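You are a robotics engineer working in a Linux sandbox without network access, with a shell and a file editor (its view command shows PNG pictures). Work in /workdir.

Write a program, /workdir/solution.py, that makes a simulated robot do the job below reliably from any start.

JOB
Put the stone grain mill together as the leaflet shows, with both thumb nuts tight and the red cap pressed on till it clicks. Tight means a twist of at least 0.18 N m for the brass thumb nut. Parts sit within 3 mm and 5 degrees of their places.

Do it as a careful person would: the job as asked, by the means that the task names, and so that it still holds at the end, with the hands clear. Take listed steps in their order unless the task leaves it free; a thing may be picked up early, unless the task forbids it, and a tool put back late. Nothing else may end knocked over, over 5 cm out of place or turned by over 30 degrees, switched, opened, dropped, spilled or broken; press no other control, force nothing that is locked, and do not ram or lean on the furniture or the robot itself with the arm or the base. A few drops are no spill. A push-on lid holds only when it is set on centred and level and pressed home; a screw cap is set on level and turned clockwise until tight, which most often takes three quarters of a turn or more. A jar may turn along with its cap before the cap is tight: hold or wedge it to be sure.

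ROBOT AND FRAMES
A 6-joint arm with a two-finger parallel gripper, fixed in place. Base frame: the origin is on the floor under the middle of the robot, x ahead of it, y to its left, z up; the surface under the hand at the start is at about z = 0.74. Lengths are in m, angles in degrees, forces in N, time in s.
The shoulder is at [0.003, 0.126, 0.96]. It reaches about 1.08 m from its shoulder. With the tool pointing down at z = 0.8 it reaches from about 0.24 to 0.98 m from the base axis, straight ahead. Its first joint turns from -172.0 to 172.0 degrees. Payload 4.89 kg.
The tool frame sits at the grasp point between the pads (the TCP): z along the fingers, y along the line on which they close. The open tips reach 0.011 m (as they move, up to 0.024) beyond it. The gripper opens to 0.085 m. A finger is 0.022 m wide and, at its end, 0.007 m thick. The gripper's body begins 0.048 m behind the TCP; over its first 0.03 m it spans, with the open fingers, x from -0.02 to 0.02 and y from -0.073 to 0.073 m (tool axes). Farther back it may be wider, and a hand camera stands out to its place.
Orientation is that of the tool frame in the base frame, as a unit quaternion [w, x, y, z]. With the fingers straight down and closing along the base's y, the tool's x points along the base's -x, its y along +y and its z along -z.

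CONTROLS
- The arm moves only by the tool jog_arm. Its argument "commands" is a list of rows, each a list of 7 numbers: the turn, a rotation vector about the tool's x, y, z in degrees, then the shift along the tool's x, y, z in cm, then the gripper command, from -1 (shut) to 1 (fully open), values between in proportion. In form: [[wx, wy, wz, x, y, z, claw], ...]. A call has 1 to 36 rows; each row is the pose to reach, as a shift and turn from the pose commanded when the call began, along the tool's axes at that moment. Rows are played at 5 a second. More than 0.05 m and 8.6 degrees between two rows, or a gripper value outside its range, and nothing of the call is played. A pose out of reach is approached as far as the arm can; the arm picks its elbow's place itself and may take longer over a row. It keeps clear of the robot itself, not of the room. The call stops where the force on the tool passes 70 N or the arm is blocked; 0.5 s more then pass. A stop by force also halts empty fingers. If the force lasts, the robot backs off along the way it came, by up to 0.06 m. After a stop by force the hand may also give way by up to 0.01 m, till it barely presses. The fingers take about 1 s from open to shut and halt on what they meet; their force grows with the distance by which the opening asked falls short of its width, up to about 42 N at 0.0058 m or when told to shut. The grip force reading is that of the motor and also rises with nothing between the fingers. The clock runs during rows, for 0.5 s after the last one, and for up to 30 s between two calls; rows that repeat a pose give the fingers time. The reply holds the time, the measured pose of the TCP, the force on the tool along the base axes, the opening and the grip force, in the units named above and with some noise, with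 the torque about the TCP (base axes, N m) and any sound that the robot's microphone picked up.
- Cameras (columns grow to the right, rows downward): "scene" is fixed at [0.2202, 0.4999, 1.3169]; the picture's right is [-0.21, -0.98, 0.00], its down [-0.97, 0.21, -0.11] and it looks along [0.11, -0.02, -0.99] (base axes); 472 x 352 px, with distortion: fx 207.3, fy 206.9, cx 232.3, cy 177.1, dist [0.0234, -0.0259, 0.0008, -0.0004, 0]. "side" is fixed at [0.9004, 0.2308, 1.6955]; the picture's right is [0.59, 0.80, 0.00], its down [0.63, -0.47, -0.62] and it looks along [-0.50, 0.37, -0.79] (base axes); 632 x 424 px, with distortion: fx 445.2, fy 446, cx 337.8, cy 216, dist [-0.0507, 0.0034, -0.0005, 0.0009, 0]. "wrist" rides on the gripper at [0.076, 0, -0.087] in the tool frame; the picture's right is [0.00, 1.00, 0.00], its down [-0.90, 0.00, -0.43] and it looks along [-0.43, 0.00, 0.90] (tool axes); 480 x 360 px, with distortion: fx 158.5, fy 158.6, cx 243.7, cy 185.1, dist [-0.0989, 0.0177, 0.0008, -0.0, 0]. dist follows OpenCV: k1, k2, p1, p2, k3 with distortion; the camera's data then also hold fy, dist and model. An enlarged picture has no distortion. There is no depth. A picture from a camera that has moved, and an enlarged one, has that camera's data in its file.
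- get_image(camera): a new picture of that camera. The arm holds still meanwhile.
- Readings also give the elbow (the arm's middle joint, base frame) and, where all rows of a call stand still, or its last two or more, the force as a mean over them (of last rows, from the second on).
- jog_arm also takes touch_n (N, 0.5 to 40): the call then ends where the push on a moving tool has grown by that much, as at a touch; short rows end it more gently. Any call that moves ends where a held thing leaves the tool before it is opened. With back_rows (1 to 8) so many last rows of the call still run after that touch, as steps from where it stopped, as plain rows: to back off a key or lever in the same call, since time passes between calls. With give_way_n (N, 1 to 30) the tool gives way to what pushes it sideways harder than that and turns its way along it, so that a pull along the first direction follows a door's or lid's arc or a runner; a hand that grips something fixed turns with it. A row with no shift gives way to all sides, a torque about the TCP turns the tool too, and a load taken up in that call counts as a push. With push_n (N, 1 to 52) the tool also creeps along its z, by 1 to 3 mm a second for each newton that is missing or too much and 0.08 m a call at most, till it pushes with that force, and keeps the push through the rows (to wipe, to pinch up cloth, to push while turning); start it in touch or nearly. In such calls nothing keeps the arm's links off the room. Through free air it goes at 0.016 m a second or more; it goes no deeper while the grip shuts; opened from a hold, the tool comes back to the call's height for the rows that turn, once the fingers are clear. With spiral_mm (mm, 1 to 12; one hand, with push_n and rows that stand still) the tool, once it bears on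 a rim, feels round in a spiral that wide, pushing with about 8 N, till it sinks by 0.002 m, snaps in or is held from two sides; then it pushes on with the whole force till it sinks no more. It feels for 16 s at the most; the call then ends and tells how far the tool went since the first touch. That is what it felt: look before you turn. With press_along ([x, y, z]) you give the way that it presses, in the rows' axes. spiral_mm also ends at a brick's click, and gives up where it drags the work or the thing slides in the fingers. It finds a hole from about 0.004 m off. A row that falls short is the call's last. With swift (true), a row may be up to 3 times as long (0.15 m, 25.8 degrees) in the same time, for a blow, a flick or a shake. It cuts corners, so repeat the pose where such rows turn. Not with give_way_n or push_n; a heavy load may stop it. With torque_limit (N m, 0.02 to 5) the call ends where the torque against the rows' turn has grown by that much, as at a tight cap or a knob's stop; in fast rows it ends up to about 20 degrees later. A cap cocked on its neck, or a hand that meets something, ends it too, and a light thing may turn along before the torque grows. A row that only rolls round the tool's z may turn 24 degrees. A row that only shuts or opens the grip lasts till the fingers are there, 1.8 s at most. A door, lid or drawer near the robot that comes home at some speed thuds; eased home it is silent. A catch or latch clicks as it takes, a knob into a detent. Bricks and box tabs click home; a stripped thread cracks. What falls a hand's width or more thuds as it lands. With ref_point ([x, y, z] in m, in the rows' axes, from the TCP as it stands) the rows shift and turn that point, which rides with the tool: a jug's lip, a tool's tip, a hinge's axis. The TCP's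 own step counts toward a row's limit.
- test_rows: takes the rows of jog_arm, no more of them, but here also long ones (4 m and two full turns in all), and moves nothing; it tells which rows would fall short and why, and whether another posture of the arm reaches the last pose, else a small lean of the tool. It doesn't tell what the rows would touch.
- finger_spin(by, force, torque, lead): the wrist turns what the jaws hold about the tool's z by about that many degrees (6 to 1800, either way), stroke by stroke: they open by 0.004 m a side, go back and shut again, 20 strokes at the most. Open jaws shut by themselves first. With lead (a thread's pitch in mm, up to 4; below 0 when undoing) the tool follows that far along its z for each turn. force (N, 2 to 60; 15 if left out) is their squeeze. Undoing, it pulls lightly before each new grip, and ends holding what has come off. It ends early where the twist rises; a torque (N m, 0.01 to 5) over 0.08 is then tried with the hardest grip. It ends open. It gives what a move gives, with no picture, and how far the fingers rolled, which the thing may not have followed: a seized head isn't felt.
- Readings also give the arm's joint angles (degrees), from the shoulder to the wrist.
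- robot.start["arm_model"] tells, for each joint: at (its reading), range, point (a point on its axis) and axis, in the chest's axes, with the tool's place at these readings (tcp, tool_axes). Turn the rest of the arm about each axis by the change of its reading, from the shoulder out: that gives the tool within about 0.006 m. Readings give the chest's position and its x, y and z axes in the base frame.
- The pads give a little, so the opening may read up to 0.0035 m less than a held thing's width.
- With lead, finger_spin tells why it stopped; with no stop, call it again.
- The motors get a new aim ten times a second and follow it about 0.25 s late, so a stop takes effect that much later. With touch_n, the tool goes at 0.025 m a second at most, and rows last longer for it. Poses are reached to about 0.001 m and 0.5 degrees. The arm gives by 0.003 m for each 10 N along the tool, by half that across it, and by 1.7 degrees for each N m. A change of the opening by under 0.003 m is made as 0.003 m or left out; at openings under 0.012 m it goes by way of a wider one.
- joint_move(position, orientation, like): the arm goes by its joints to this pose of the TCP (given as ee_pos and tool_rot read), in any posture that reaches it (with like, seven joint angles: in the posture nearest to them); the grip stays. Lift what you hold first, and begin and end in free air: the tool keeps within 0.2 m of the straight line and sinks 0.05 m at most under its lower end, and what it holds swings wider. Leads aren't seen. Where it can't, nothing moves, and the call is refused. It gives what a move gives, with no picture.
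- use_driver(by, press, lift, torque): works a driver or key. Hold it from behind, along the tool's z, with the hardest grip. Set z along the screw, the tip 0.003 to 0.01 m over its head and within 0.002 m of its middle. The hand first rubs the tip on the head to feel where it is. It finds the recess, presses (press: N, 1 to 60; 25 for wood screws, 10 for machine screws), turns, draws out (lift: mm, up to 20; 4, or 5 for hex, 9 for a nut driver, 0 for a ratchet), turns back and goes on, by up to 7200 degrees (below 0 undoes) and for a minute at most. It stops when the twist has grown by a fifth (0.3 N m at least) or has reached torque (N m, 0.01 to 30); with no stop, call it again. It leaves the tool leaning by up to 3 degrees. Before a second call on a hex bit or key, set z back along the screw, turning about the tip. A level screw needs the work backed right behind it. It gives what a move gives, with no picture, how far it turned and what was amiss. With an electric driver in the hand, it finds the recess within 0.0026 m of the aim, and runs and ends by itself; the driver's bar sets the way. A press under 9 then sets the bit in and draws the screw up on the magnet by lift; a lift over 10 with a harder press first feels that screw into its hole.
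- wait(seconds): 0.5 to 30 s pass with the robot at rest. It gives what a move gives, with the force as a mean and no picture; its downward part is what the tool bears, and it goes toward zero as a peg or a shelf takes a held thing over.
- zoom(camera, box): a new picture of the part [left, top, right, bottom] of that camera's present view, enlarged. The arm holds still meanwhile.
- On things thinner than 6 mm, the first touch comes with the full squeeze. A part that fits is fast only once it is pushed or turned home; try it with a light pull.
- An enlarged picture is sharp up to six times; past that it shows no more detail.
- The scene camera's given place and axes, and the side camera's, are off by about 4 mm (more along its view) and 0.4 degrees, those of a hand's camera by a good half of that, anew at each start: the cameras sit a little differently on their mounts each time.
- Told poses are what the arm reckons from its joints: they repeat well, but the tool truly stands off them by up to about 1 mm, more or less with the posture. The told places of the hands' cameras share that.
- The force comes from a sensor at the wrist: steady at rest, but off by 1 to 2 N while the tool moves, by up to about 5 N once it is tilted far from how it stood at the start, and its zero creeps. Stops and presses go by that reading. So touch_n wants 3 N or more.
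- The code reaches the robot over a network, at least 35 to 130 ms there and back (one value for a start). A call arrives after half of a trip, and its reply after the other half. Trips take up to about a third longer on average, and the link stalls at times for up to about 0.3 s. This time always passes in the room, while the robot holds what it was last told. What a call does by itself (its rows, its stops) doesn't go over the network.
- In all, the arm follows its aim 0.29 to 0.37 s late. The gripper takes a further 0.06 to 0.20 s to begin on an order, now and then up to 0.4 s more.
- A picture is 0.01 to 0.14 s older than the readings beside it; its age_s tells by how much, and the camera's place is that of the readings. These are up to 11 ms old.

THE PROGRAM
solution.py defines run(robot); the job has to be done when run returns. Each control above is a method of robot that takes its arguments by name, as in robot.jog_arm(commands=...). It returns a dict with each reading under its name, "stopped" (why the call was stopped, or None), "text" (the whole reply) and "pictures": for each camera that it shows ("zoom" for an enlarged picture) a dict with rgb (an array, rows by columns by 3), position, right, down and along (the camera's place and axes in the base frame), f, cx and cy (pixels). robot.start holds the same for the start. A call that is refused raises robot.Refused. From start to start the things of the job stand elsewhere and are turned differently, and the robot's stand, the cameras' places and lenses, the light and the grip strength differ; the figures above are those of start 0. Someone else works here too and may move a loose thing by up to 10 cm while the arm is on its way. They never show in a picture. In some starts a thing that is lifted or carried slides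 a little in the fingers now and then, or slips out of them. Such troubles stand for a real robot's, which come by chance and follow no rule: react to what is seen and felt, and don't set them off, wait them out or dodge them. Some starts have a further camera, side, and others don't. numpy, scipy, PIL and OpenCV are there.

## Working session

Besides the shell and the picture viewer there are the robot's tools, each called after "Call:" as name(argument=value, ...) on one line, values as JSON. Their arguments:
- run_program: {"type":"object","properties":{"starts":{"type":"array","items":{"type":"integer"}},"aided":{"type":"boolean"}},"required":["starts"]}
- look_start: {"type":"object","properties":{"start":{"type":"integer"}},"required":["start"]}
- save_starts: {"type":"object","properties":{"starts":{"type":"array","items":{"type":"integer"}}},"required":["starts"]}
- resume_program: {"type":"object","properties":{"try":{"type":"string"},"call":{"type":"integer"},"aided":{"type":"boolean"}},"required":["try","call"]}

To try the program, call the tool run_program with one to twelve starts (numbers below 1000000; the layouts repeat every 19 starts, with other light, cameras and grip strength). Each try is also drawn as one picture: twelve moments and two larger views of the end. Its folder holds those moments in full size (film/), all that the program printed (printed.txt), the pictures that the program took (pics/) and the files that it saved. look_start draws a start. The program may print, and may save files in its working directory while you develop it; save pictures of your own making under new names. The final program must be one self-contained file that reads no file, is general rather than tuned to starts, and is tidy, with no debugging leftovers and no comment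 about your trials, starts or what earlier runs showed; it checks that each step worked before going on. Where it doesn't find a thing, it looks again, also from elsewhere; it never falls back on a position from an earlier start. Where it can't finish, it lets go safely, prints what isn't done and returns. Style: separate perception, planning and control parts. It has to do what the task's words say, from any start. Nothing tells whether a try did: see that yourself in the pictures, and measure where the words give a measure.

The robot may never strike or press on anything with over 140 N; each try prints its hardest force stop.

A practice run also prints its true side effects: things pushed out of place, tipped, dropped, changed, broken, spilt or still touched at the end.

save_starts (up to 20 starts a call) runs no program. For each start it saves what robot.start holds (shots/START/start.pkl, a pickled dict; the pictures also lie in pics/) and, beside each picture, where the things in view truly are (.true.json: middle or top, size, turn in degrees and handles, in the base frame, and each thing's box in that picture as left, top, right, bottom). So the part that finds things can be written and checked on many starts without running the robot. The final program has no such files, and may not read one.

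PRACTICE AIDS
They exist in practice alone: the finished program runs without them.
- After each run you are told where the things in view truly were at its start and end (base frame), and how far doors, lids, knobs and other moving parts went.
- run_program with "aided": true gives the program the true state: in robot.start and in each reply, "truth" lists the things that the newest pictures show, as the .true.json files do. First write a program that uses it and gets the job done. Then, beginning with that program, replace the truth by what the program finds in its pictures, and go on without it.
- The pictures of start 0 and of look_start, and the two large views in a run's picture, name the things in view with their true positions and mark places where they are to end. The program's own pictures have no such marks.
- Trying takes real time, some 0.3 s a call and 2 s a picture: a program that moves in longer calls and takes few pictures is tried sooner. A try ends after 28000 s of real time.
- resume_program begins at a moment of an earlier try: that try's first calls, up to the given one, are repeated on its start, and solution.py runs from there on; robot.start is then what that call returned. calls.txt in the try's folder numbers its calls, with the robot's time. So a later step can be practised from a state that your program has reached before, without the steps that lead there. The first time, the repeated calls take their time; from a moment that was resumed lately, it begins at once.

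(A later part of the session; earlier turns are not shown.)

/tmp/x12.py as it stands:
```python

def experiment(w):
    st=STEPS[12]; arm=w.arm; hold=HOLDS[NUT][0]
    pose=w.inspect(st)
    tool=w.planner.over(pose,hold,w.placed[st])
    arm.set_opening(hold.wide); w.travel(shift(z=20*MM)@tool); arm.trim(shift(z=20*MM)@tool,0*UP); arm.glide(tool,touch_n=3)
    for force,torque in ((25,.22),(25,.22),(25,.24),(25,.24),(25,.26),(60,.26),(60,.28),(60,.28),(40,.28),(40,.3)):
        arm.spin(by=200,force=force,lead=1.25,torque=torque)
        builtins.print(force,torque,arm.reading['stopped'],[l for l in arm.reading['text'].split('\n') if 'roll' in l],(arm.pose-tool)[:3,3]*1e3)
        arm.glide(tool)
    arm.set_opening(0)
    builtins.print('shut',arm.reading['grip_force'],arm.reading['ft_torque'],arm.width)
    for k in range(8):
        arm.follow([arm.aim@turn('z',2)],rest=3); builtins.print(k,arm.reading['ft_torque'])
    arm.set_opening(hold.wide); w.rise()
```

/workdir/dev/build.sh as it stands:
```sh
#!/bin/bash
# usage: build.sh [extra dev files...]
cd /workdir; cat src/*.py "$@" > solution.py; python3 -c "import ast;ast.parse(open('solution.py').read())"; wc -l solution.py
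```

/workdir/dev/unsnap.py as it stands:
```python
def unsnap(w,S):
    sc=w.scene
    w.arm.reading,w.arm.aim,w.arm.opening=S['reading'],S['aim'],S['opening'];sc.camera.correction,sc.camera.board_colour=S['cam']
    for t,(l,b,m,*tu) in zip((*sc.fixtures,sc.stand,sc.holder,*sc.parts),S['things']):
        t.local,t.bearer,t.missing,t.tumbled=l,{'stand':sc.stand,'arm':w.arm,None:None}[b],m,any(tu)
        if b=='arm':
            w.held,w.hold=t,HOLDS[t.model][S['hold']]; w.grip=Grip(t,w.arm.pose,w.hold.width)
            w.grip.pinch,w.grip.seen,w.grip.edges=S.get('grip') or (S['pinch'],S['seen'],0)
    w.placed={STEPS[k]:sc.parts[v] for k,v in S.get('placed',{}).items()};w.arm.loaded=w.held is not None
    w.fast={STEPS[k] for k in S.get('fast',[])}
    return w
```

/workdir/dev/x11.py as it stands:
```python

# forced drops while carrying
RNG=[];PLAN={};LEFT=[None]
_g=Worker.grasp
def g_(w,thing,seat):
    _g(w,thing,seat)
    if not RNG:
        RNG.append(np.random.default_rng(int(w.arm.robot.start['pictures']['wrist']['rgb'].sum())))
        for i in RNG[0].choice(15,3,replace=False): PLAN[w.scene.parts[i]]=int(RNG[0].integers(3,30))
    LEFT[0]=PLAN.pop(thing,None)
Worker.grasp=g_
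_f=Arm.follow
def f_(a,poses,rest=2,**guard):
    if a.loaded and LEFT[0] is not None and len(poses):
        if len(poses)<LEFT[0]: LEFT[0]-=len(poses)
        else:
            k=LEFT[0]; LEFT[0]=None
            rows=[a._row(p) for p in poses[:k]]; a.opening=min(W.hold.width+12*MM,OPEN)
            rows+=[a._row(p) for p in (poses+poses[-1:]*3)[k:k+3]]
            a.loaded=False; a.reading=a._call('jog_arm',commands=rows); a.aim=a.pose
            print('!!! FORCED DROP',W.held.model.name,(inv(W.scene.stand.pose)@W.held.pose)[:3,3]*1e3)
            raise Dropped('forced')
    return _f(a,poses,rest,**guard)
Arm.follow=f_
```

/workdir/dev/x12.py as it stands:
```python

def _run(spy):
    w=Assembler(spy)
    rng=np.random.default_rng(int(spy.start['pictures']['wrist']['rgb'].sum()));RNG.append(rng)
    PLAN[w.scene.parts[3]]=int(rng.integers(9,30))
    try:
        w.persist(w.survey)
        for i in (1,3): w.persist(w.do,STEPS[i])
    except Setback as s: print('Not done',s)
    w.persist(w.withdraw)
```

```bash
cd /workdir; python3 dev/resume.py 043_start201 190; cat dev/log.py
```

```text
2574 solution.py
ok


# ---------------------------------------------------------------- dev logging
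import pickle, time, traceback, re
np.set_printoptions(precision=2, suppress=True, linewidth=200)
import builtins,sys
LOGF=open('log.txt','w')
def print(*a,**k):
    k.pop('file',None); builtins.print(*a,file=LOGF,flush=True,**k)
    if a and str(a[0]).startswith(('!!!','END','Not done','Traceback')): builtins.print(*a)
W=None; TRUTH={}; NPIC=[0]; OV=[]
TN={'beech mill stand':STAND,'bronze bush':BUSH,'flat-sided bed stone':BED,'steel spindle':SPINDLE,'white spacer ring':RING,'round runner stone':RUNNER,'beech casing':CASING,'copper hopper':HOPPER,'dark bridge bar':BRIDGE,'black crank':CRANK,'flour catcher':DRAWER,'black sleeve':SLEEVE,'brass thumb nut':NUT,'red spindle cap':CAP}
def fmt(P): return f"{P[:3,3]*1e3} yaw {heading(P):.1f} tilt {angle_between(P[:3,2],UP):.1f}"
def stepf(a,b): return step_between(a,b)*[1e3,1e3,1e3,57.3,57.3,57.3]
class Spy:
    def __init__(s,r): s.r=r; s.start=r.start; s.Refused=r.Refused; s.n=0
    def __getattr__(s,k):
        f=getattr(s.r,k)
        def g(**a):
            o=f(**a); s.n+=1
            if k=='zoom': NPIC[0]=s.n; TRUTH['last']=o.get('truth',[])
            extra={x:y for x,y in a.items() if x!='commands'}
            snd=re.findall(r'heard[^\n]*',o['text'])
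            if snd or k not in('zoom',) and (k!='jog_arm' or 'push_n' in a or o.get('stopped')):
                st=o.get('stopped'); st='touch' if st and 'as much as was asked' in st else st
                hp=(inv(W.scene.stand.pose)@shift(*o['ee_pos'])@shift(*W.arm.pose[:3,:3]@W.held.local[:3,3]))[:3,3]*1e3 if W.held and k!='zoom' else ''
                print(f"    #{s.n} {k[:6]} {list(extra.values())} {st} at{hp} F={np.array(o.get('mean force',o.get('ft_force')))} T={np.array(o.get('ft_torque'))} w={o.get('grip_width',0)*1e3:.1f} {snd or ''}")
                if k=='finger_spin': print('      tool z',(o['ee_pos'][2]-W.scene.ground)*1e3,[l for l in o['text'].split('\n') if 'roll' in l])
            if k=='jog_arm' and not o.get('stopped'):
                r=a['commands'][-1]; e=stepf(W.arm.aim@nudge(np.r_[np.array(r[3:6])/100,np.array(r[:3])*DEGREE]),shift(*o['ee_pos'])@nudge(np.r_[0,0,0,Rotation.from_quat(np.roll(o['tool_rot'],-1)).as_rotvec()]))
                if np.abs(e).max()>3 and 'push_n' not in a: print('  SHORT',s.n,len(a['commands']),e,o['text'].replace('\n',' | ')[:900])
            return o
        return g
_examine=examine
QUIET=[0];REV=[0]
def examine(model,pose,views,spreads,*a,**k):
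    f=_examine(model,pose,views,spreads,*a,**k)
    if QUIET[0]==1 and REV[0] and (f.shown>.4 and f.score<.6 or model is STAND): print(f"    review {model.name} e{f.edges:.2f} p{f.paint:.2f} s{f.shown:.2f}")
    if not QUIET[0]:
        print(f"    see {model.name} #{NPIC[0]} e{f.edges:.2f} p{f.paint:.2f} s{f.shown:.2f} d{stepf(pose@shift(*model.body.middle),f.pose@shift(*model.body.middle))}") if model not in Scene.LOOKALIKES or a[:1] else 0
        OV.append((NPIC[0],model.name,f.pose,pose,[v.n for v in views]))
    return f
_improve=improve
def improve(find,views,*a,**k):
    QUIET[0]+=1; f=_improve(find,views,*a,**k); QUIET[0]-=1
    if not QUIET[0] and f is not find:
        m=shift(*f.model.body.middle); print(f"    improved {f.model.name} e{f.edges:.2f} p{f.paint:.2f} s{f.shown:.2f} d{stepf(find.pose@m,f.pose@m)}"); OV.append((NPIC[0],f.model.name,f.pose,find.pose,[v.n for v in views]))
    return f
VIEWS={}
def wrap(cls,name,quiet=False,after=None,say=True):
    f=getattr(cls,name)
    def g(self,*a,**k):
        if say: print(f"{name} {[getattr(getattr(x,'model',None),'name','') for x in a if hasattr(x,'model')]} #{W.arm.robot.n} t={W.arm.reading['t']:.0f}")
        QUIET[0]+=quiet; REV[0]=name=='review'
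        try: r=f(self,*a,**k)
        finally: QUIET[0]-=quiet; REV[0]=0
        if after: after(self,r,*a)
        return r
    setattr(cls,name,g)
_rg=Worker.regroup
def rg(w): print('!!! SETBACK',w.setback,f'#{w.arm.robot.n}'); _rg(w)
Worker.regroup=rg
def a_look(w,v,*a):
    v.n=NPIC[0]; VIEWS[v.n]=(v.told,v.lens,cv2.imencode('.jpg',v.rgb.astype('u1'),[1,97])[1],w.arm.pose,w.arm.width)
def a_survey(w,r): print('  cam',stepf(SAME,w.scene.camera.correction),'stand',fmt(w.scene.stand.pose),'missing',[t.model.name for t in w.scene.missing])
def a_pick(w,r,t,s): print('  held',t.model.name,'hold',HOLDS[t.model].index(w.hold),'w %.1f'%(w.arm.width*1e3),'lean %.0f'%np.degrees(np.arcsin(w.arm.pose[2,0])),'F',w.arm.force)
def a_lower(w,r,st): print('  LOWER',w.held.model.name,'gap %.1f'%((w.held.pose-st.poses[0])[2,3]*1e3),'in stand',fmt(inv(w.scene.stand.pose)@w.held.pose),'F',w.arm.force)
def a_align(a,r,tool,p):
    if W.held: print('  trim err',(carry(a.pose,p)-carry(tool,p))*1e3,stepf(tool,a.pose)[3:])
def a_inspect(w,r,st):
    L=inv(w.scene.stand.pose)@r; m=min((stepf(st.place,p) for p in st.model.turned(L,2)),key=lambda s:norm(s[3:])); print('  INSPECT',st.model.name,m)
    T=TRUTH['last']; S=[t for t in T if 'stand' in t['name']]
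    for t in T if S else []:
        d=carry(inv(shift(*S[0]['centre'][:2],S[0]['foot_top_z'][0])@turn('z',S[0]['yaw'])),np.array(t['centre']))*1e3
        if TN.get(t['name']) is st.model and norm(np.array(t['centre'])-carry(r,st.model.body.middle))<.03: print('  TRUE',t['name'],d.round(1),'foot',round((t['foot_top_z'][0]-S[0]['foot_top_z'][0])*1e3),'yaw',t['yaw']-S[0]['yaw'],'tilt',t['tilt'],'| stand',S[0]['centre'],S[0]['yaw'])
def a_review(sc,r,*a):
    if not r: print('  review missing',[t.model.name for t in sc.missing])
_mh=Worker.measure_held
def mh(w):
    l=w.held.local; r=_mh(w); T=[t for t in TRUTH['last'] if TN.get(t['name']) is w.held.model and norm(t['centre']-w.held.middle)<.03]; P=w.grip.pinch
    print('    in hand','SLID'*r,'d',stepf(P,w.held.local@inv(l)@P),*[f"true-believed {(w.arm.pose@P)[:3,:3].T@(t['centre']-w.held.middle)*1e3} tilt {t['tilt']}/{angle_between(w.held.pose[:3,2],UP):.1f}" for t in T]); return r
Worker.measure_held=mh
wrap(Worker,'look',after=a_look,say=False); wrap(Worker,'survey',True,a_survey); _fm=Worker.find_missing
def fm(w):
    M=w.scene.missing
    if M:
        STATES[w.arm.robot.n]=snap(w); t0=time.process_time()
        print('find_missing',[t.model.name for t in M],f'#{w.arm.robot.n}'); QUIET[0]+=1; REV[0]=0
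        try: _fm(w)
        finally: QUIET[0]-=1
        for t in M:
            print('  ',t.model.name,'STILL MISSING' if t.missing else 'found '+fmt(shift(z=-w.scene.ground)@t.pose@shift(*t.model.body.middle)),'cpu %.0f'%(time.process_time()-t0),[(x['centre'],x['tilt']) for x in TRUTH['last'] if TN.get(x['name']) is t.model])
            if not t.missing: OV.append((NPIC[0],t.model.name,t.pose,t.pose,sorted(VIEWS)[-3:]))
Worker.find_missing=fm
wrap(Worker,'pick',after=a_pick); wrap(Worker,'set_down'); wrap(Worker,'put_away'); wrap(Worker,'abandon'); wrap(Assembler,'inspect',after=a_inspect); wrap(Assembler,'place'); wrap(Assembler,'spin_nut'); wrap(Assembler,'press_cap'); wrap(Assembler,'push_drawer'); wrap(Assembler,'shift_stand'); wrap(Scene,'review',True,a_review,False)
wrap(Worker,'lower',after=a_lower,say=False); wrap(Arm,'trim',after=a_align,say=False); wrap(Assembler,'do')
_init=Worker.__init__
def init(self,robot):
    global W
    W=self; _init(self,robot)
Worker.__init__=init
STATES={}
def snap(w):
    sc=w.scene; ths=(*sc.fixtures,sc.stand,sc.holder,*sc.parts)
    return dict(things=[(t.local,'stand' if t.bearer is sc.stand else 'arm' if t.bearer else None,t.missing,t.tumbled) for t in ths],reading={k:v for k,v in w.arm.reading.items() if k not in('pictures','truth')},aim=w.arm.aim,opening=w.arm.opening,
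        placed={STEPS.index(k):sc.parts.index(v) for k,v in w.placed.items()},fast=[STEPS.index(k) for k in w.fast],grip=(w.grip.pinch,w.grip.seen,w.grip.edges) if w.held else None,hold=HOLDS[w.held.model].index(w.hold) if w.held else None,cam=(sc.camera.correction,sc.camera.board_colour))
for nm in ('do','place','pick','inspect'):
    def mk(f):
        def g(self,*a,**k):
            STATES[self.arm.robot.n]=snap(self); return f(self,*a,**k)
        return g
    setattr(Assembler,nm,mk(getattr(Assembler,nm)))
_run=run
def run(robot):
    t0=time.time()
    try: _run(Spy(robot))
    except Exception: print(traceback.format_exc(limit=-3))
    print('END real %.0f s, cpu %.0f, sim %.0f s, calls %d'%(time.time()-t0,time.process_time(),W.arm.reading['t'],W.arm.robot.n))
    pickle.dump(dict(views=VIEWS,ov=OV,states={**STATES,'end':snap(W)},start=W.arm.robot.start,cam=(W.scene.camera.correction,W.scene.camera.board_colour)),open('dbg.pkl','wb'))
```

Call:
resume_program(try="043_start201", call=190, aided=true)

```text
start 201: the program ran to its end; ended at 1763 s after 556 calls; force stops 0; side effects: none; picture: runs/044_start201/film.png
truly, at the start (base frame, m): beech mill stand middle [0.405, 0.65, 0.851], turned 178.0 degrees; bronze bush middle [0.589, 0.56, 0.765], turned -56.0 degrees; flat-sided bed stone middle [0.096, 0.484, 0.762], turned 170.0 degrees; steel spindle middle [0.142, 0.72, 0.84], turned 0.0 degrees; white spacer ring middle [0.17, 0.493, 0.756], turned 97.0 degrees; round runner stone middle [0.24, 0.605, 0.768], turned 0.0 degrees; beech casing middle [0.603, 0.464, 0.781], turned -102.0 degrees; copper hopper middle [0.844, 0.694, 0.778], turned 129.0 degrees; dark bridge bar middle [0.74, 0.585, 0.758], turned 0.0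 degrees; black crank middle [0.425, 0.526, 0.764], turned -167.0 degrees; flour catcher middle [0.338, 0.441, 0.77], turned -89.0 degrees; black sleeve middle [0.851, 0.462, 0.777], turned -98.0 degrees; black sleeve middle [0.473, 0.436, 0.777], turned 165.0 degrees; brass thumb nut middle [0.645, 0.682, 0.759], turned 39.0 degrees; brass thumb nut middle [0.62, 0.607, 0.759], turned 179.0 degrees; red spindle cap middle [0.421, 0.462, 0.759], turned -152.0 degrees
truly, at the end (base frame, m): beech mill stand middle [0.405, 0.65, 0.851], turned 178.0 degrees; bronze bush middle [0.405, 0.65, 0.813], turned -54.0 degrees; flat-sided bed stone middle [0.406, 0.649, 0.824], turned 178.0 degrees; steel spindle middle [0.405, 0.65, 0.89], turned -2.0 degrees; white spacer ring middle [0.406, 0.65, 0.83], turned 56.0 degrees; round runner stone middle [0.405, 0.65, 0.851], turned -3.0 degrees; beech casing middle [0.405, 0.649, 0.843], turned -98.0 degrees; copper hopper middle [0.406, 0.649, 0.892], turned 173.0 degrees; dark bridge bar middle [0.405, 0.65, 0.93], turned -2.0 degrees; black crank middle [0.359, 0.652, 0.969], turned 178.0 degrees; flour catcher middle [0.407, 0.684, 0.778], turned 178.0 degrees; black sleeve middle [0.473, 0.648, 0.899], turned -101.0 degrees; black sleeve middle [0.338, 0.652, 0.899], turned 164.0 degrees; brass thumb nut middle [0.473, 0.648, 0.943], turned 5.0 degrees; brass thumb nut middle [0.337, 0.652, 0.943], turned 153.0 degrees; red spindle cap middle [0.405, 0.65, 0.973], turned -155.0 degrees
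!!! SETBACK the fingers missed the red cap #703
END real 1154 s, cpu 132, sim 1763 s, calls 746
```

```bash
cd /workdir; grep -v '^    #' runs/044_start201/log.txt | head -50; echo ....; tail -60 runs/044_start201/log.txt | cut -c1-220; python3 dev/resume.py 043_start211 103
```

```text
do ['bed stone'] #190 t=421
find_missing ['spindle'] #190
   spindle found [ 80.58 515.74   5.48] yaw 11.5 tilt 91.7 cpu 52 [([0.08, 0.516, 0.758], 91)]
inspect ['bed stone'] #197 t=433
    see stand #202 e0.65 p0.84 s0.88 d[-0.08 -0.61 -0.26 -0.01  0.06 -0.05]
    see bed stone #202 e0.72 p0.84 s0.68 d[-0.9   0.46 -0.89 -0.4  -0.28  0.71]
  INSPECT bed stone [-0.85  0.39 -1.13 -0.4  -0.28  0.49]
  TRUE flat-sided bed stone [-1.  1. 72.] foot 62 yaw 0.0 tilt 0 | stand [0.405, 0.65, 0.851] 178.0
do ['spindle'] #202 t=467
    see stand #209 e0.58 p0.64 s0.68 d[-0.08  0.78 -0.06  0.01  0.01  0.13]
    see bronze bush #209 e0.71 p0.50 s0.66 d[ 0.64  0.17 -0.33  0.01  0.01  0.  ]
pick ['spindle'] #209 t=483
    see spindle #214 e0.60 p0.43 s0.85 d[-0.28 -0.1  -0.83 -0.46 -0.18  0.15]
    see spindle #214 e0.59 p0.42 s0.79 d[  0.61   0.96   1.02  -0.78   0.27 -17.19]
    see spindle #214 e0.44 p0.49 s0.82 d[ -1.68  -1.16  -1.37   0.73  -0.64 -20.23]
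    see spindle #214 e0.60 p0.39 s0.85 d[ 0.84  0.91  1.01 -0.43  0.82 15.15]
    see spindle #214 e0.53 p0.41 s0.66 d[ 0.12 -0.97  3.44  0.34  0.16 -0.21]
    see spindle #221 e0.67 p0.40 s0.43 d[-0.91  0.1  -3.17 -0.13 -0.3   0.26]
    in hand  d [-0.73  0.12 -0.07  0.06  0.04  0.08] true-believed [ 1.19  0.1  -0.12] tilt 91/91.2
  held spindle hold 1 w 9.7 lean -36 F [ 2.81 -2.11 -0.16]
place ['spindle'] #222 t=513
    review stand e0.61 p0.70 s0.56
    see spindle #228 e0.69 p0.86 s0.44 d[-0.99  0.07 -3.38  0.04 -0.31  0.54]
    see spindle #228 e0.69 p0.86 s0.44 d[-0.    0.07 -0.84  0.06  0.02 -0.03]
    in hand  d [-0.51  0.07 -0.09  0.28  0.06 -0.07] true-believed [ 1.42 -0.75 -0.01] tilt 0/0.2
  trim err [ 0.1  -0.16 -0.33] [0.08 0.32 0.24]
  LOWER spindle gap -1.1 in stand [-0.41  0.37 52.89] yaw 90.0 tilt 0.7 F [ 3.89 -1.87  5.22]
inspect ['spindle'] #234 t=542
    see stand #239 e0.67 p0.73 s0.76 d[ 0.45  0.02  0.11  0.01  0.04 -0.1 ]
    see spindle #239 e0.64 p0.90 s0.78 d[ 0.22  0.56 -0.5   0.15  0.1  -0.4 ]
  INSPECT spindle [-0.78  0.07 -0.5  -0.1   0.15 -0.45]
  TRUE steel spindle [ -0.   1. 138.] foot 54 yaw -180.0 tilt 0 | stand [0.405, 0.65, 0.851] 178.0
do ['white ring'] #239 t=546
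    see stand #245 e0.63 p0.63 s0.84 d[-0.18  0.3   0.76  0.03  0.06 -0.06]
    see spindle #245 e0.62 p0.80 s0.78 d[ 0.31  0.43  0.1   0.09 -0.08  1.97]
pick ['white ring'] #245 t=555
    see white ring #250 e0.69 p0.58 s0.94 d[ 0.27 -0.15  0.96  0.14  0.22 -0.33]
    see white ring #256 e0.60 p0.19 s0.91 d[-0.31  0.19 -0.41  0.46 -0.46  0.29]
    in hand  d [ 0.3   0.13  0.01 -0.26 -0.34 -0.12] true-believed [ 0.46 -0.24  0.7 ] tilt 0/0.2
  held white ring hold 0 w 24.6 lean 48 F [ 2.2  -2.12  1.16]
place ['white ring'] #257 t=581
    review stand e0.57 p0.60 s0.28
    see white ring #260 e0.62 p0.23 s0.84 d[-0.3   0.02 -1.02 -0.77  3.07 -0.3 ]
    see white ring #260 e0.60 p0.23 s0.91 d[ 0.05  0.09 -0.02 -0.01  0.19 -0.03]
    in hand  d [-0.06  0.08  0.02 -0.01  0.04 -0.  ] true-believed [ 0.2  -0.45  1.39] tilt 0/0.0
  trim err [ 0.37 -0.5   0.82] [ 0.05  0.02 -0.1 ]
  LOWER white ring gap -3.2 in stand [ 0.15  0.42 80.32] yaw 102.0 tilt 0.1 F [ 4.   -3.12  2.24]
inspect ['white ring'] #269 t=614
    see stand #274 e0.67 p0.62 s0.53 d[ 0.03 -0.27  0.08  0.04  0.04  0.12]
    see white ring #274 e0.82 p0.23 s0.77 d[ 0.35  0.81  0.93 -0.24 -0.07 -0.47]
....
  held crank hold 5 w 6.2 lean -0 F [-0.65 -0.89 -1.94]
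set_down [] #638 t=1569
    see crank #642 e0.64 p0.59 s0.55 d[ 0.1   0.11  0.02 -0.06  0.21 -0.12]
    see crank #642 e0.64 p0.59 s0.56 d[0.04 0.   0.03 0.04 0.24 0.03]
    in hand  d [ 0.02  0.06 -0.03  0.03 -0.07 -0.2 ] true-believed [ 0.23 -0.21 -0.25] tilt 88/87.5
  trim err [ 0.53  0.55 -0.37] [ 0.04  0.21 -0.02]
    #647 jog_ar [5] touch at[257.11  62.94  11.27] F=[-1.1  0.4 -0.1] T=[-0.06 -0.07 -0.01] w=6.2 
  LOWER crank gap 0.0 in stand [257.14  62.93  11.34] yaw -178.2 tilt 87.4 F [-1.1  0.4 -0.1]
    see stand #656 e0.60 p0.59 s0.20 d[-0.88  0.94  0.62  0.04  0.06 -0.08]
    see spindle #656 e0.65 p0.62 s0.31 d[-0.49 -0.5  -0.11 -0.01  0.11 -0.23]
pick ['crank'] #656 t=1606
    see crank #660 e0.70 p0.53 s0.90 d[-0.23 -0.94  0.13 -0.31  0.53 -1.02]
    see crank #667 e0.54 p0.32 s0.74 d[-0.01  0.69 -0.11  0.74 -0.28  0.43]
    in hand  d [-0.28  0.15 -0.66  0.31 -0.45  0.26] true-believed [ 0.36 -0.01  0.73] tilt 87/87.6
  held crank hold 1 w 25.7 lean -42 F [ 2.98 -2.32 -0.57]
place ['crank'] #668 t=1629
    review stand e0.50 p0.68 s0.11
    see crank #671 e0.54 p0.45 s0.75 d[ 0.83 -1.71  0.57 -0.81  0.09  0.4 ]
    see crank #671 e0.68 p0.49 s0.74 d[ 0.06 -0.79 -0.66 -0.65  0.03  1.89]
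    in hand SLID d [-0.64 -0.03 -1.04  2.09  0.35 -0.08] true-believed [-0.27 -0.22  0.67] tilt 0/0.5
  trim err [-0.15 -0.15  0.12] [-0.02 -0.08 -0.38]
  LOWER crank gap -0.4 in stand [ -0.21  -0.03 183.62] yaw -1.3 tilt 0.7 F [ 2.29 -1.81  3.34]
inspect ['crank'] #677 t=1651
    see stand #682 e0.66 p0.74 s0.22 d[ 0.63 -0.53  0.28  0.03  0.08 -0.02]
    see crank #682 e0.66 p0.59 s0.81 d[ 0.19  0.41 -1.12 -0.6   1.75  0.22]
  INSPECT crank [-0.85 -0.1   0.28 -0.57  1.75 -1.12]
  TRUE black crank [ 45.   -0.4 218. ] foot 181 yaw -1.0 tilt 2 | stand [0.405, 0.65, 0.851] 178.0
do ['red cap'] #682 t=1655
    see stand #689 e0.65 p0.60 s0.38 d[ 0.22 -0.72 -0.15 -0.04  0.02  0.04]
    see spindle #689 e0.77 p0.42 s0.28 d[-0.36  0.3   0.58  0.01  0.14  1.44]
pick ['red cap'] #689 t=1670
    see red cap #694 e0.60 p0.49 s0.94 d[-0.7   0.03  0.04  0.13 -0.16 -5.28]
    review stand enan p0.25 s0.00
Trying again: the fingers missed the red cap.
!!! SETBACK the fingers missed the red cap #703
do ['red cap'] #704 t=1696
find_missing ['red cap'] #704
   red cap found [461.58 492.54   7.57] yaw -1.2 tilt 0.1 cpu 1 [([0.461, 0.493, 0.759], 0)]
    see stand #717 e0.67 p0.61 s0.42 d[ 0.28  0.42  0.65 -0.04 -0.   -0.  ]
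    see spindle #717 e0.70 p0.38 s0.27 d[-0.09  0.05 -0.17 -0.14 -0.05 -1.54]
pick ['red cap'] #717 t=1718
    see red cap #722 e0.63 p0.54 s0.95 d[-0.95  0.57 -0.47  0.03 -0.04 -8.51]
    review stand e0.70 p0.43 s0.02
    see red cap #731 e0.61 p0.36 s0.94 d[ 0.02  0.18 -0.98  0.18  0.38  0.02]
    in hand  d [ 0.52  0.19  0.04 -0.11  0.13 -0.01] true-believed [0.31 0.43 0.47] tilt 0/0.1
  held red cap hold 0 w 23.8 lean -0 F [-0.72  0.4  -0.71]
place ['red cap'] #732 t=1743
    review stand e0.67 p0.59 s0.38
    see red cap #735 e0.62 p0.39 s0.94 d[-0.23  0.01  0.34  0.12 -0.11  0.12]
    see red cap #735 e0.63 p0.43 s0.94 d[ 0.1  -0.01  0.02  0.08 -0.34  0.01]
    in hand  d [ 0.    0.01 -0.02 -0.12 -0.12 -0.03] true-believed [ 0.04  0.07 -0.31] tilt 0/0.2
  trim err [ 0.25 -0.16 -0.02] [0.21 0.06 0.16]
  LOWER red cap gap -1.8 in stand [ -0.26  -0.2  213.68] yaw -71.8 tilt 0.2 F [-0.46  0.65  0.17]
    #738 jog_ar [15] touch at[ -0.24  -0.6  211.88] F=[-1.59 -0.29 15.03] T=[ 0.   -0.08 -0.01] w=23.8 ['heard: snap']
inspect ['red cap'] #741 t=1759
    see stand #746 e0.63 p0.61 s0.40 d[ 0.36 -0.13  0.5   0.01 -0.02 -0.08]
    see red cap #746 e0.68 p0.64 s0.94 d[ 0.41  0.4  -0.66 -0.26  0.53  0.11]
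  INSPECT red cap [ 0.45 -0.21 -0.66  0.42  0.41  0.26]
  TRUE red spindle cap [  0.   0. 221.] foot 213 yaw -333.0 tilt 0 | stand [0.405, 0.65, 0.851] 178.0
END real 1154 s, cpu 132, sim 1763 s, calls 746
2574 solution.py
ok
```

Call:
resume_program(try="043_start211", call=103, aided=true)

```text
start 211: the program ran to its end; ended at 1777 s after 595 calls; force stops 0; side effects: none; picture: runs/045_start211/film.png
truly, at the start (base frame, m): beech mill stand middle [0.33, 0.57, 0.851], turned 0.0 degrees; bronze bush middle [0.212, 0.545, 0.765], turned -46.0 degrees; flat-sided bed stone middle [0.007, 0.371, 0.762], turned 74.0 degrees; steel spindle middle [-0.008, 0.62, 0.84], turned 0.0 degrees; white spacer ring middle [0.078, 0.37, 0.756], turned -27.0 degrees; round runner stone middle [0.09, 0.505, 0.768], turned 0.0 degrees; beech casing middle [0.532, 0.622, 0.781], turned 107.0 degrees; copper hopper middle [0.711, 0.57, 0.778], turned 43.0 degrees; dark bridge bar middle [0.679, 0.451, 0.758], turned -170.0 degrees; black crank middle [0.12, 0.618, 0.787], turned -74.0 degrees; flour catcher middle [0.32, 0.413, 0.77], turned -58.0 degrees; black sleeve middle [0.21, 0.608, 0.777], turned 65.0 degrees; black sleeve middle [0.417, 0.346, 0.777], turned 15.0 degrees; brass thumb nut middle [0.538, 0.461, 0.759], turned -115.0 degrees; brass thumb nut middle [0.543, 0.36, 0.759], turned 133.0 degrees; red spindle cap middle [0.212, 0.371, 0.759], turned 131.0 degrees
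truly, at the end (base frame, m): beech mill stand middle [0.33, 0.57, 0.851], turned 0.0 degrees; bronze bush middle [0.33, 0.57, 0.813], turned -125.0 degrees; flat-sided bed stone middle [0.33, 0.57, 0.824], turned 0.0 degrees; steel spindle middle [0.331, 0.57, 0.89], turned -1.0 degrees; white spacer ring middle [0.331, 0.57, 0.83], turned 167.0 degrees; round runner stone middle [0.331, 0.569, 0.851], turned -1.0 degrees; beech casing middle [0.331, 0.571, 0.843], turned 112.0 degrees; copper hopper middle [0.331, 0.571, 0.892], turned 46.0 degrees; dark bridge bar middle [0.331, 0.57, 0.93], turned -180.0 degrees; black crank middle [0.377, 0.569, 0.969], turned -1.0 degrees; flour catcher middle [0.33, 0.536, 0.778], turned 0.0 degrees; black sleeve middle [0.262, 0.57, 0.899], turned 69.0 degrees; black sleeve middle [0.398, 0.57, 0.899], turned 15.0 degrees; brass thumb nut middle [0.398, 0.57, 0.943], turned -136.0 degrees; brass thumb nut middle [0.262, 0.57, 0.943], turned 106.0 degrees; red spindle cap middle [0.331, 0.57, 0.973], turned 126.0 degrees
END real 1249 s, cpu 132, sim 1776 s, calls 698
```

```bash
cd /workdir; cp -r src dev/src_045; dev/build.sh dev/log.py dev/x11.py dev/x12.py
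```

```text
2587 solution.py
```

Call:
run_program(starts=[213,214,215,216,217,218,219,220], aided=true)

```text
start 213: the program ran to its end; ended at 305 s after 134 calls; force stops 0; side effects: none; picture: runs/046_start213/film.png
truly, at the start (base frame, m): beech mill stand middle [0.482, 0.404, 0.851], turned -97.0 degrees; bronze bush middle [0.345, 0.61, 0.765], turned 86.0 degrees; flat-sided bed stone middle [0.125, 0.505, 0.762], turned 0.0 degrees; steel spindle middle [0.142, 0.62, 0.84], turned 0.0 degrees; white spacer ring middle [0.096, 0.386, 0.756], turned 110.0 degrees; round runner stone middle [0.24, 0.505, 0.768], turned 0.0 degrees; beech casing middle [0.683, 0.616, 0.781], turned -122.0 degrees; copper hopper middle [0.85, 0.622, 0.778], turned -92.0 degrees; dark bridge bar middle [0.74, 0.485, 0.758], turned 0.0 degrees; black crank middle [0.471, 0.564, 0.764], turned 45.0 degrees; flour catcher middle [0.302, 0.352, 0.77], turned 79.0 degrees; black sleeve middle [0.622, 0.499, 0.777], turned -71.0 degrees; black sleeve middle [0.584, 0.523, 0.777], turned -8.0 degrees; brass thumb nut middle [0.829, 0.357, 0.759], turned -81.0 degrees; brass thumb nut middle [0.607, 0.434, 0.759], turned -90.0 degrees; red spindle cap middle [0.759, 0.337, 0.759], turned 27.0 degrees
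truly, at the end (base frame, m): beech mill stand middle [0.482, 0.404, 0.851], turned -97.0 degrees; bronze bush middle [0.482, 0.404, 0.813], turned 78.0 degrees; flat-sided bed stone middle [0.125, 0.505, 0.762], turned 0.0 degrees; steel spindle middle [0.482, 0.403, 0.89], turned -7.0 degrees; white spacer ring middle [0.096, 0.386, 0.756], turned 110.0 degrees; round runner stone middle [0.24, 0.505, 0.768], turned 0.0 degrees; beech casing middle [0.683, 0.616, 0.781], turned -122.0 degrees; copper hopper middle [0.85, 0.622, 0.778], turned -92.0 degrees; dark bridge bar middle [0.74, 0.485, 0.758], turned 0.0 degrees; black crank middle [0.471, 0.564, 0.764], turned 45.0 degrees; flour catcher middle [0.302, 0.352, 0.77], turned 79.0 degrees; black sleeve middle [0.622, 0.499, 0.777], turned -71.0 degrees; black sleeve middle [0.584, 0.523, 0.777], turned -8.0 degrees; brass thumb nut middle [0.829, 0.357, 0.759], turned -81.0 degrees; brass thumb nut middle [0.607, 0.434, 0.759], turned -90.0 degrees; red spindle cap middle [0.759, 0.337, 0.759], turned 27.0 degrees
!!! FORCED DROP spindle [-111.   -153.04   96.04]
!!! SETBACK forced #89
END real 444 s, cpu 110, sim 305 s, calls 134

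start 214: the program ran to its end; ended at 737 s after 231 calls; force stops 0; side effects: none; picture: runs/046_start214/film.png
truly, at the start (base frame, m): beech mill stand middle [0.43, 0.57, 0.851], turned 0.0 degrees; bronze bush middle [0.547, 0.481, 0.765], turned -27.0 degrees; flat-sided bed stone middle [0.075, 0.505, 0.762], turned 0.0 degrees; steel spindle middle [0.092, 0.62, 0.84], turned 0.0 degrees; white spacer ring middle [0.135, 0.394, 0.756], turned 157.0 degrees; round runner stone middle [0.19, 0.505, 0.768], turned 0.0 degrees; beech casing middle [0.61, 0.585, 0.781], turned -125.0 degrees; copper hopper middle [0.791, 0.606, 0.778], turned 165.0 degrees; dark bridge bar middle [0.69, 0.485, 0.758], turned 0.0 degrees; black crank middle [0.269, 0.432, 0.764], turned -96.0 degrees; flour catcher middle [0.394, 0.406, 0.77], turned 132.0 degrees; black sleeve middle [0.79, 0.439, 0.777], turned -12.0 degrees; black sleeve middle [0.808, 0.384, 0.777], turned 95.0 degrees; brass thumb nut middle [0.744, 0.439, 0.759], turned 13.0 degrees; brass thumb nut middle [0.656, 0.442, 0.759], turned 98.0 degrees; red spindle cap middle [0.642, 0.341, 0.759], turned -167.0 degrees
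truly, at the end (base frame, m): beech mill stand middle [0.43, 0.57, 0.851], turned 0.0 degrees; bronze bush middle [0.43, 0.57, 0.813], turned -6.0 degrees; flat-sided bed stone middle [0.075, 0.505, 0.762], turned 0.0 degrees; steel spindle middle [0.43, 0.569, 0.89], turned 9.0 degrees; white spacer ring middle [0.135, 0.394, 0.756], turned 157.0 degrees; round runner stone middle [0.19, 0.505, 0.768], turned 0.0 degrees; beech casing middle [0.61, 0.585, 0.781], turned -125.0 degrees; copper hopper middle [0.791, 0.606, 0.778], turned 165.0 degrees; dark bridge bar middle [0.69, 0.485, 0.758], turned 0.0 degrees; black crank middle [0.269, 0.432, 0.764], turned -96.0 degrees; flour catcher middle [0.394, 0.406, 0.77], turned 132.0 degrees; black sleeve middle [0.79, 0.439, 0.777], turned -12.0 degrees; black sleeve middle [0.808, 0.384, 0.777], turned 95.0 degrees; brass thumb nut middle [0.744, 0.439, 0.759], turned 13.0 degrees; brass thumb nut middle [0.656, 0.442, 0.759], turned 98.0 degrees; red spindle cap middle [0.642, 0.341, 0.759], turned -167.0 degrees
!!! FORCED DROP spindle [ 0.58  1.42 87.19]
!!! SETBACK the spindle isn't seen in its place #108
!!! SETBACK no way is found to move the spindle #123
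!!! SETBACK the fingers missed the spindle #151
!!! SETBACK no way is found to move the spindle #165
!!! SETBACK the spindle isn't where it was #184
!!! SETBACK no way is found to move the spindle #198
!!! SETBACK no way is found to move the spindle #212
Not done no way is found to move the spindle
!!! SETBACK no way is found to move the spindle #229
END real 1129 s, cpu 476, sim 737 s, calls 231

start 215: the program ran to its end; ended at 690 s after 376 calls; force stops 0; side effects: none; picture: runs/046_start215/film.png
truly, at the start (base frame, m): beech mill stand middle [0.553, 0.512, 0.851], turned 65.0 degrees; bronze bush middle [0.467, 0.285, 0.765], turned 15.0 degrees; flat-sided bed stone middle [0.175, 0.455, 0.762], turned 0.0 degrees; steel spindle middle [0.192, 0.57, 0.84], turned 0.0 degrees; white spacer ring middle [0.159, 0.334, 0.756], turned 46.0 degrees; round runner stone middle [0.29, 0.455, 0.768], turned 0.0 degrees; beech casing middle [0.72, 0.545, 0.781], turned 0.0 degrees; copper hopper middle [0.905, 0.539, 0.778], turned -22.0 degrees; dark bridge bar middle [0.911, 0.431, 0.758], turned -177.0 degrees; black crank middle [0.329, 0.573, 0.787], turned 95.0 degrees; flour catcher middle [0.581, 0.324, 0.77], turned 41.0 degrees; black sleeve middle [0.833, 0.334, 0.777], turned 51.0 degrees; black sleeve middle [0.882, 0.29, 0.777], turned -54.0 degrees; brass thumb nut middle [0.79, 0.318, 0.759], turned 79.0 degrees; brass thumb nut middle [0.802, 0.56, 0.759], turned -85.0 degrees; red spindle cap middle [0.386, 0.434, 0.759], turned 36.0 degrees
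truly, at the end (base frame, m): beech mill stand middle [0.553, 0.512, 0.851], turned 65.0 degrees; bronze bush middle [0.553, 0.511, 0.813], turned -15.0 degrees; flat-sided bed stone middle [0.175, 0.455, 0.762], turned 0.0 degrees; steel spindle middle [0.553, 0.511, 0.89], turned -25.0 degrees; white spacer ring middle [0.159, 0.334, 0.756], turned 46.0 degrees; round runner stone middle [0.29, 0.455, 0.768], turned 0.0 degrees; beech casing middle [0.72, 0.545, 0.781], turned 0.0 degrees; copper hopper middle [0.905, 0.539, 0.778], turned -22.0 degrees; dark bridge bar middle [0.911, 0.431, 0.758], turned -177.0 degrees; black crank middle [0.329, 0.573, 0.787], turned 96.0 degrees; flour catcher middle [0.581, 0.324, 0.77], turned 41.0 degrees; black sleeve middle [0.833, 0.334, 0.777], turned 51.0 degrees; black sleeve middle [0.882, 0.29, 0.777], turned -54.0 degrees; brass thumb nut middle [0.79, 0.318, 0.759], turned 79.0 degrees; brass thumb nut middle [0.802, 0.56, 0.759], turned -85.0 degrees; red spindle cap middle [0.386, 0.434, 0.759], turned 36.0 degrees
!!! FORCED DROP spindle [-16.51 167.32  99.67]
!!! SETBACK forced #95
!!! SETBACK the spindle doesn't go down to its place #177
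!!! SETBACK the spindle doesn't go down to its place #232
!!! SETBACK the spindle doesn't go down to its place #289
END real 787 s, cpu 120, sim 690 s, calls 376

start 216: the program ran to its end; ended at 333 s after 143 calls; force stops 0; side effects: none; picture: runs/046_start216/film.png
truly, at the start (base frame, m): beech mill stand middle [0.282, 0.584, 0.851], turned -172.0 degrees; bronze bush middle [0.266, 0.353, 0.765], turned 30.0 degrees; flat-sided bed stone middle [0.058, 0.327, 0.762], turned -163.0 degrees; steel spindle middle [-0.008, 0.57, 0.84], turned 0.0 degrees; white spacer ring middle [-0.025, 0.351, 0.756], turned 173.0 degrees; round runner stone middle [0.09, 0.455, 0.768], turned 0.0 degrees; beech casing middle [0.488, 0.55, 0.781], turned -179.0 degrees; copper hopper middle [0.614, 0.57, 0.778], turned -178.0 degrees; dark bridge bar middle [0.642, 0.368, 0.758], turned 80.0 degrees; black crank middle [0.094, 0.57, 0.789], turned 0.0 degrees; flour catcher middle [0.185, 0.345, 0.77], turned 0.0 degrees; black sleeve middle [0.573, 0.304, 0.777], turned 178.0 degrees; black sleeve middle [0.312, 0.401, 0.777], turned -127.0 degrees; brass thumb nut middle [0.361, 0.317, 0.759], turned -92.0 degrees; brass thumb nut middle [0.712, 0.427, 0.759], turned -35.0 degrees; red spindle cap middle [0.456, 0.464, 0.759], turned 82.0 degrees
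truly, at the end (base frame, m): beech mill stand middle [0.282, 0.584, 0.851], turned -172.0 degrees; bronze bush middle [0.283, 0.584, 0.813], turned 30.0 degrees; flat-sided bed stone middle [0.058, 0.327, 0.762], turned -163.0 degrees; steel spindle middle [0.283, 0.583, 0.89], turned -82.0 degrees; white spacer ring middle [-0.025, 0.351, 0.756], turned 173.0 degrees; round runner stone middle [0.09, 0.455, 0.768], turned 0.0 degrees; beech casing middle [0.488, 0.55, 0.781], turned -179.0 degrees; copper hopper middle [0.614, 0.57, 0.778], turned -178.0 degrees; dark bridge bar middle [0.642, 0.368, 0.758], turned 80.0 degrees; black crank middle [0.095, 0.568, 0.789], turned -2.0 degrees; flour catcher middle [0.185, 0.345, 0.77], turned 0.0 degrees; black sleeve middle [0.573, 0.304, 0.777], turned 178.0 degrees; black sleeve middle [0.312, 0.401, 0.777], turned -127.0 degrees; brass thumb nut middle [0.361, 0.317, 0.759], turned -92.0 degrees; brass thumb nut middle [0.712, 0.427, 0.759], turned -35.0 degrees; red spindle cap middle [0.456, 0.464, 0.759], turned 82.0 degrees
!!! FORCED DROP spindle [112.41 -28.24 211.6 ]
!!! SETBACK forced #89
END real 460 s, cpu 113, sim 333 s, calls 143

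start 217: the program ran to its end; ended at 716 s after 194 calls; force stops 0; side effects: none; picture: runs/046_start217/film.png
truly, at the start (base frame, m): beech mill stand middle [0.361, 0.621, 0.851], turned 86.0 degrees; bronze bush middle [0.393, 0.42, 0.765], turned 4.0 degrees; flat-sided bed stone middle [-0.025, 0.555, 0.762], turned 0.0 degrees; steel spindle middle [-0.008, 0.67, 0.84], turned 0.0 degrees; white spacer ring middle [0.003, 0.45, 0.756], turned -13.0 degrees; round runner stone middle [0.09, 0.555, 0.768], turned 0.0 degrees; beech casing middle [0.52, 0.645, 0.781], turned 0.0 degrees; copper hopper middle [0.692, 0.662, 0.778], turned 142.0 degrees; dark bridge bar middle [0.59, 0.535, 0.758], turned 0.0 degrees; black crank middle [0.187, 0.634, 0.764], turned 102.0 degrees; flour catcher middle [0.276, 0.397, 0.77], turned -72.0 degrees; black sleeve middle [0.614, 0.386, 0.777], turned -161.0 degrees; black sleeve middle [0.706, 0.507, 0.777], turned -134.0 degrees; brass thumb nut middle [0.289, 0.494, 0.759], turned -156.0 degrees; brass thumb nut middle [0.487, 0.452, 0.759], turned -60.0 degrees; red spindle cap middle [0.43, 0.475, 0.759], turned -67.0 degrees
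truly, at the end (base frame, m): beech mill stand middle [0.361, 0.621, 0.851], turned 86.0 degrees; bronze bush middle [0.361, 0.621, 0.813], turned 23.0 degrees; flat-sided bed stone middle [-0.025, 0.555, 0.762], turned 0.0 degrees; steel spindle middle [0.228, 0.804, 0.746], turned 157.0 degrees; white spacer ring middle [0.003, 0.45, 0.756], turned -13.0 degrees; round runner stone middle [0.09, 0.555, 0.768], turned 0.0 degrees; beech casing middle [0.52, 0.645, 0.781], turned 0.0 degrees; copper hopper middle [0.692, 0.662, 0.778], turned 142.0 degrees; dark bridge bar middle [0.59, 0.535, 0.758], turned 0.0 degrees; black crank middle [0.185, 0.633, 0.764], turned 103.0 degrees; flour catcher middle [0.276, 0.397, 0.77], turned -72.0 degrees; black sleeve middle [0.614, 0.386, 0.777], turned -161.0 degrees; black sleeve middle [0.706, 0.507, 0.777], turned -134.0 degrees; brass thumb nut middle [0.289, 0.494, 0.759], turned -156.0 degrees; brass thumb nut middle [0.487, 0.452, 0.759], turned -60.0 degrees; red spindle cap middle [0.43, 0.475, 0.759], turned -67.0 degrees
!!! FORCED DROP spindle [14.03 45.99 99.31]
!!! SETBACK forced #86
!!! SETBACK no way is found to move the spindle #101
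!!! SETBACK the spindle isn't where it was #114
!!! SETBACK no way is found to move the spindle #128
!!! SETBACK no way is found to move the spindle #144
!!! SETBACK no way is found to move the spindle #160
!!! SETBACK no way is found to move the spindle #176
Not done no way is found to move the spindle
!!! SETBACK no way is found to move the spindle #192
END real 1111 s, cpu 464, sim 716 s, calls 194

start 218: the program ran to its end; ended at 996 s after 267 calls; force stops 0; side effects: none; picture: runs/046_start218/film.png
truly, at the start (base frame, m): beech mill stand middle [0.355, 0.72, 0.851], turned -94.0 degrees; bronze bush middle [0.368, 0.587, 0.765], turned -102.0 degrees; flat-sided bed stone middle [0.025, 0.655, 0.762], turned 0.0 degrees; steel spindle middle [0.042, 0.77, 0.84], turned 0.0 degrees; white spacer ring middle [0.024, 0.552, 0.756], turned 80.0 degrees; round runner stone middle [0.14, 0.655, 0.768], turned 0.0 degrees; beech casing middle [0.57, 0.745, 0.781], turned 0.0 degrees; copper hopper middle [0.759, 0.748, 0.778], turned -115.0 degrees; dark bridge bar middle [0.58, 0.503, 0.758], turned 179.0 degrees; black crank middle [0.144, 0.77, 0.789], turned 0.0 degrees; flour catcher middle [0.235, 0.507, 0.77], turned -121.0 degrees; black sleeve middle [0.475, 0.773, 0.777], turned -44.0 degrees; black sleeve middle [0.424, 0.59, 0.777], turned -68.0 degrees; brass thumb nut middle [0.727, 0.585, 0.759], turned -151.0 degrees; brass thumb nut middle [0.409, 0.505, 0.759], turned -168.0 degrees; red spindle cap middle [0.611, 0.623, 0.759], turned -174.0 degrees
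truly, at the end (base frame, m): beech mill stand middle [0.378, 0.693, 0.851], turned -94.0 degrees; bronze bush middle [0.343, 0.59, 0.765], turned -99.0 degrees; flat-sided bed stone middle [0.025, 0.655, 0.762], turned 0.0 degrees; steel spindle middle [0.042, 0.77, 0.84], turned 0.0 degrees; white spacer ring middle [0.024, 0.552, 0.756], turned 80.0 degrees; round runner stone middle [0.14, 0.655, 0.768], turned 0.0 degrees; beech casing middle [0.57, 0.745, 0.781], turned 0.0 degrees; copper hopper middle [0.759, 0.748, 0.778], turned -115.0 degrees; dark bridge bar middle [0.58, 0.503, 0.758], turned 179.0 degrees; black crank middle [0.144, 0.77, 0.789], turned 0.0 degrees; flour catcher middle [0.235, 0.507, 0.77], turned -121.0 degrees; black sleeve middle [0.475, 0.773, 0.777], turned -44.0 degrees; black sleeve middle [0.424, 0.59, 0.777], turned -68.0 degrees; brass thumb nut middle [0.727, 0.585, 0.759], turned -151.0 degrees; brass thumb nut middle [0.409, 0.505, 0.759], turned -168.0 degrees; red spindle cap middle [0.611, 0.623, 0.759], turned -174.0 degrees
!!! SETBACK the part has slipped out of the fingers #91
!!! SETBACK the bronze bush isn't found #128
!!! SETBACK the bronze bush isn't found #164
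!!! SETBACK no way is found to move the bronze bush #207
!!! SETBACK no way is found to move the bronze bush #222
!!! SETBACK the bronze bush isn't where it was #235
!!! SETBACK no way is found to move the bronze bush #250
Not done no way is found to move the bronze bush
!!! SETBACK no way is found to move the bronze bush #265
END real 1360 s, cpu 582, sim 996 s, calls 267

start 219: the program ran to its end; ended at 1378 s after 810 calls; force stops 0; side effects: none; picture: runs/046_start219/film.png
truly, at the start (base frame, m): beech mill stand middle [0.503, 0.733, 0.851], turned 11.0 degrees; bronze bush middle [0.337, 0.721, 0.765], turned 174.0 degrees; flat-sided bed stone middle [0.125, 0.655, 0.762], turned 0.0 degrees; steel spindle middle [0.142, 0.77, 0.84], turned 0.0 degrees; white spacer ring middle [0.098, 0.533, 0.756], turned 57.0 degrees; round runner stone middle [0.24, 0.655, 0.768], turned 0.0 degrees; beech casing middle [0.688, 0.748, 0.781], turned 12.0 degrees; copper hopper middle [0.854, 0.695, 0.778], turned -95.0 degrees; dark bridge bar middle [0.705, 0.659, 0.758], turned -178.0 degrees; black crank middle [0.244, 0.77, 0.789], turned 0.0 degrees; flour catcher middle [0.367, 0.501, 0.77], turned 23.0 degrees; black sleeve middle [0.847, 0.489, 0.777], turned -15.0 degrees; black sleeve middle [0.412, 0.609, 0.777], turned 138.0 degrees; brass thumb nut middle [0.586, 0.487, 0.759], turned -78.0 degrees; brass thumb nut middle [0.671, 0.508, 0.759], turned -6.0 degrees; red spindle cap middle [0.523, 0.516, 0.759], turned 84.0 degrees
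truly, at the end (base frame, m): beech mill stand middle [0.49, 0.707, 0.851], turned -1.0 degrees; bronze bush middle [0.491, 0.707, 0.813], turned 169.0 degrees; flat-sided bed stone middle [0.125, 0.655, 0.762], turned 0.0 degrees; steel spindle middle [0.491, 0.707, 0.89], turned -91.0 degrees; white spacer ring middle [0.098, 0.533, 0.756], turned 57.0 degrees; round runner stone middle [0.24, 0.655, 0.768], turned 0.0 degrees; beech casing middle [0.688, 0.748, 0.781], turned 12.0 degrees; copper hopper middle [0.854, 0.695, 0.778], turned -95.0 degrees; dark bridge bar middle [0.705, 0.659, 0.758], turned -178.0 degrees; black crank middle [0.232, 0.778, 0.789], turned 16.0 degrees; flour catcher middle [0.367, 0.501, 0.77], turned 23.0 degrees; black sleeve middle [0.847, 0.489, 0.777], turned -15.0 degrees; black sleeve middle [0.225, 0.545, 0.777], turned 141.0 degrees; brass thumb nut middle [0.586, 0.487, 0.759], turned -78.0 degrees; brass thumb nut middle [0.671, 0.508, 0.759], turned -6.0 degrees; red spindle cap middle [0.523, 0.516, 0.759], turned 84.0 degrees
!!! FORCED DROP spindle [-114.58   39.19  131.4 ]
!!! SETBACK forced #132
!!! SETBACK no way is found to bring the spindle to its place #356
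!!! SETBACK no way is found to bring the spindle to its place #651
END real 1256 s, cpu 188, sim 1378 s, calls 810

start 220: the program ran to its end; ended at 319 s after 146 calls; force stops 0; side effects: none; picture: runs/046_start220/film.png
truly, at the start (base frame, m): beech mill stand middle [0.405, 0.65, 0.851], turned 178.0 degrees; bronze bush middle [0.589, 0.56, 0.765], turned -56.0 degrees; flat-sided bed stone middle [0.096, 0.484, 0.762], turned 170.0 degrees; steel spindle middle [0.142, 0.72, 0.84], turned 0.0 degrees; white spacer ring middle [0.17, 0.493, 0.756], turned 97.0 degrees; round runner stone middle [0.24, 0.605, 0.768], turned 0.0 degrees; beech casing middle [0.603, 0.464, 0.781], turned -102.0 degrees; copper hopper middle [0.844, 0.694, 0.778], turned 129.0 degrees; dark bridge bar middle [0.74, 0.585, 0.758], turned 0.0 degrees; black crank middle [0.425, 0.526, 0.764], turned -167.0 degrees; flour catcher middle [0.338, 0.441, 0.77], turned -89.0 degrees; black sleeve middle [0.851, 0.462, 0.777], turned -98.0 degrees; black sleeve middle [0.473, 0.436, 0.777], turned 165.0 degrees; brass thumb nut middle [0.645, 0.682, 0.759], turned 39.0 degrees; brass thumb nut middle [0.62, 0.607, 0.759], turned 179.0 degrees; red spindle cap middle [0.421, 0.462, 0.759], turned -152.0 degrees
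truly, at the end (base frame, m): beech mill stand middle [0.405, 0.65, 0.851], turned 178.0 degrees; bronze bush middle [0.405, 0.65, 0.813], turned -54.0 degrees; flat-sided bed stone middle [0.096, 0.484, 0.762], turned 170.0 degrees; steel spindle middle [0.406, 0.65, 0.89], turned -1.0 degrees; white spacer ring middle [0.17, 0.493, 0.756], turned 97.0 degrees; round runner stone middle [0.24, 0.605, 0.768], turned 0.0 degrees; beech casing middle [0.603, 0.464, 0.781], turned -102.0 degrees; copper hopper middle [0.844, 0.694, 0.778], turned 129.0 degrees; dark bridge bar middle [0.74, 0.585, 0.758], turned 0.0 degrees; black crank middle [0.425, 0.526, 0.764], turned -167.0 degrees; flour catcher middle [0.338, 0.441, 0.77], turned -89.0 degrees; black sleeve middle [0.851, 0.462, 0.777], turned -98.0 degrees; black sleeve middle [0.473, 0.436, 0.777], turned 165.0 degrees; brass thumb nut middle [0.645, 0.682, 0.759], turned 39.0 degrees; brass thumb nut middle [0.62, 0.607, 0.759], turned 179.0 degrees; red spindle cap middle [0.421, 0.462, 0.759], turned -152.0 degrees
!!! FORCED DROP spindle [ 0.5  -0.04 99.3 ]
!!! SETBACK the spindle isn't seen in its place #100
END real 522 s, cpu 120, sim 319 s, calls 146
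```

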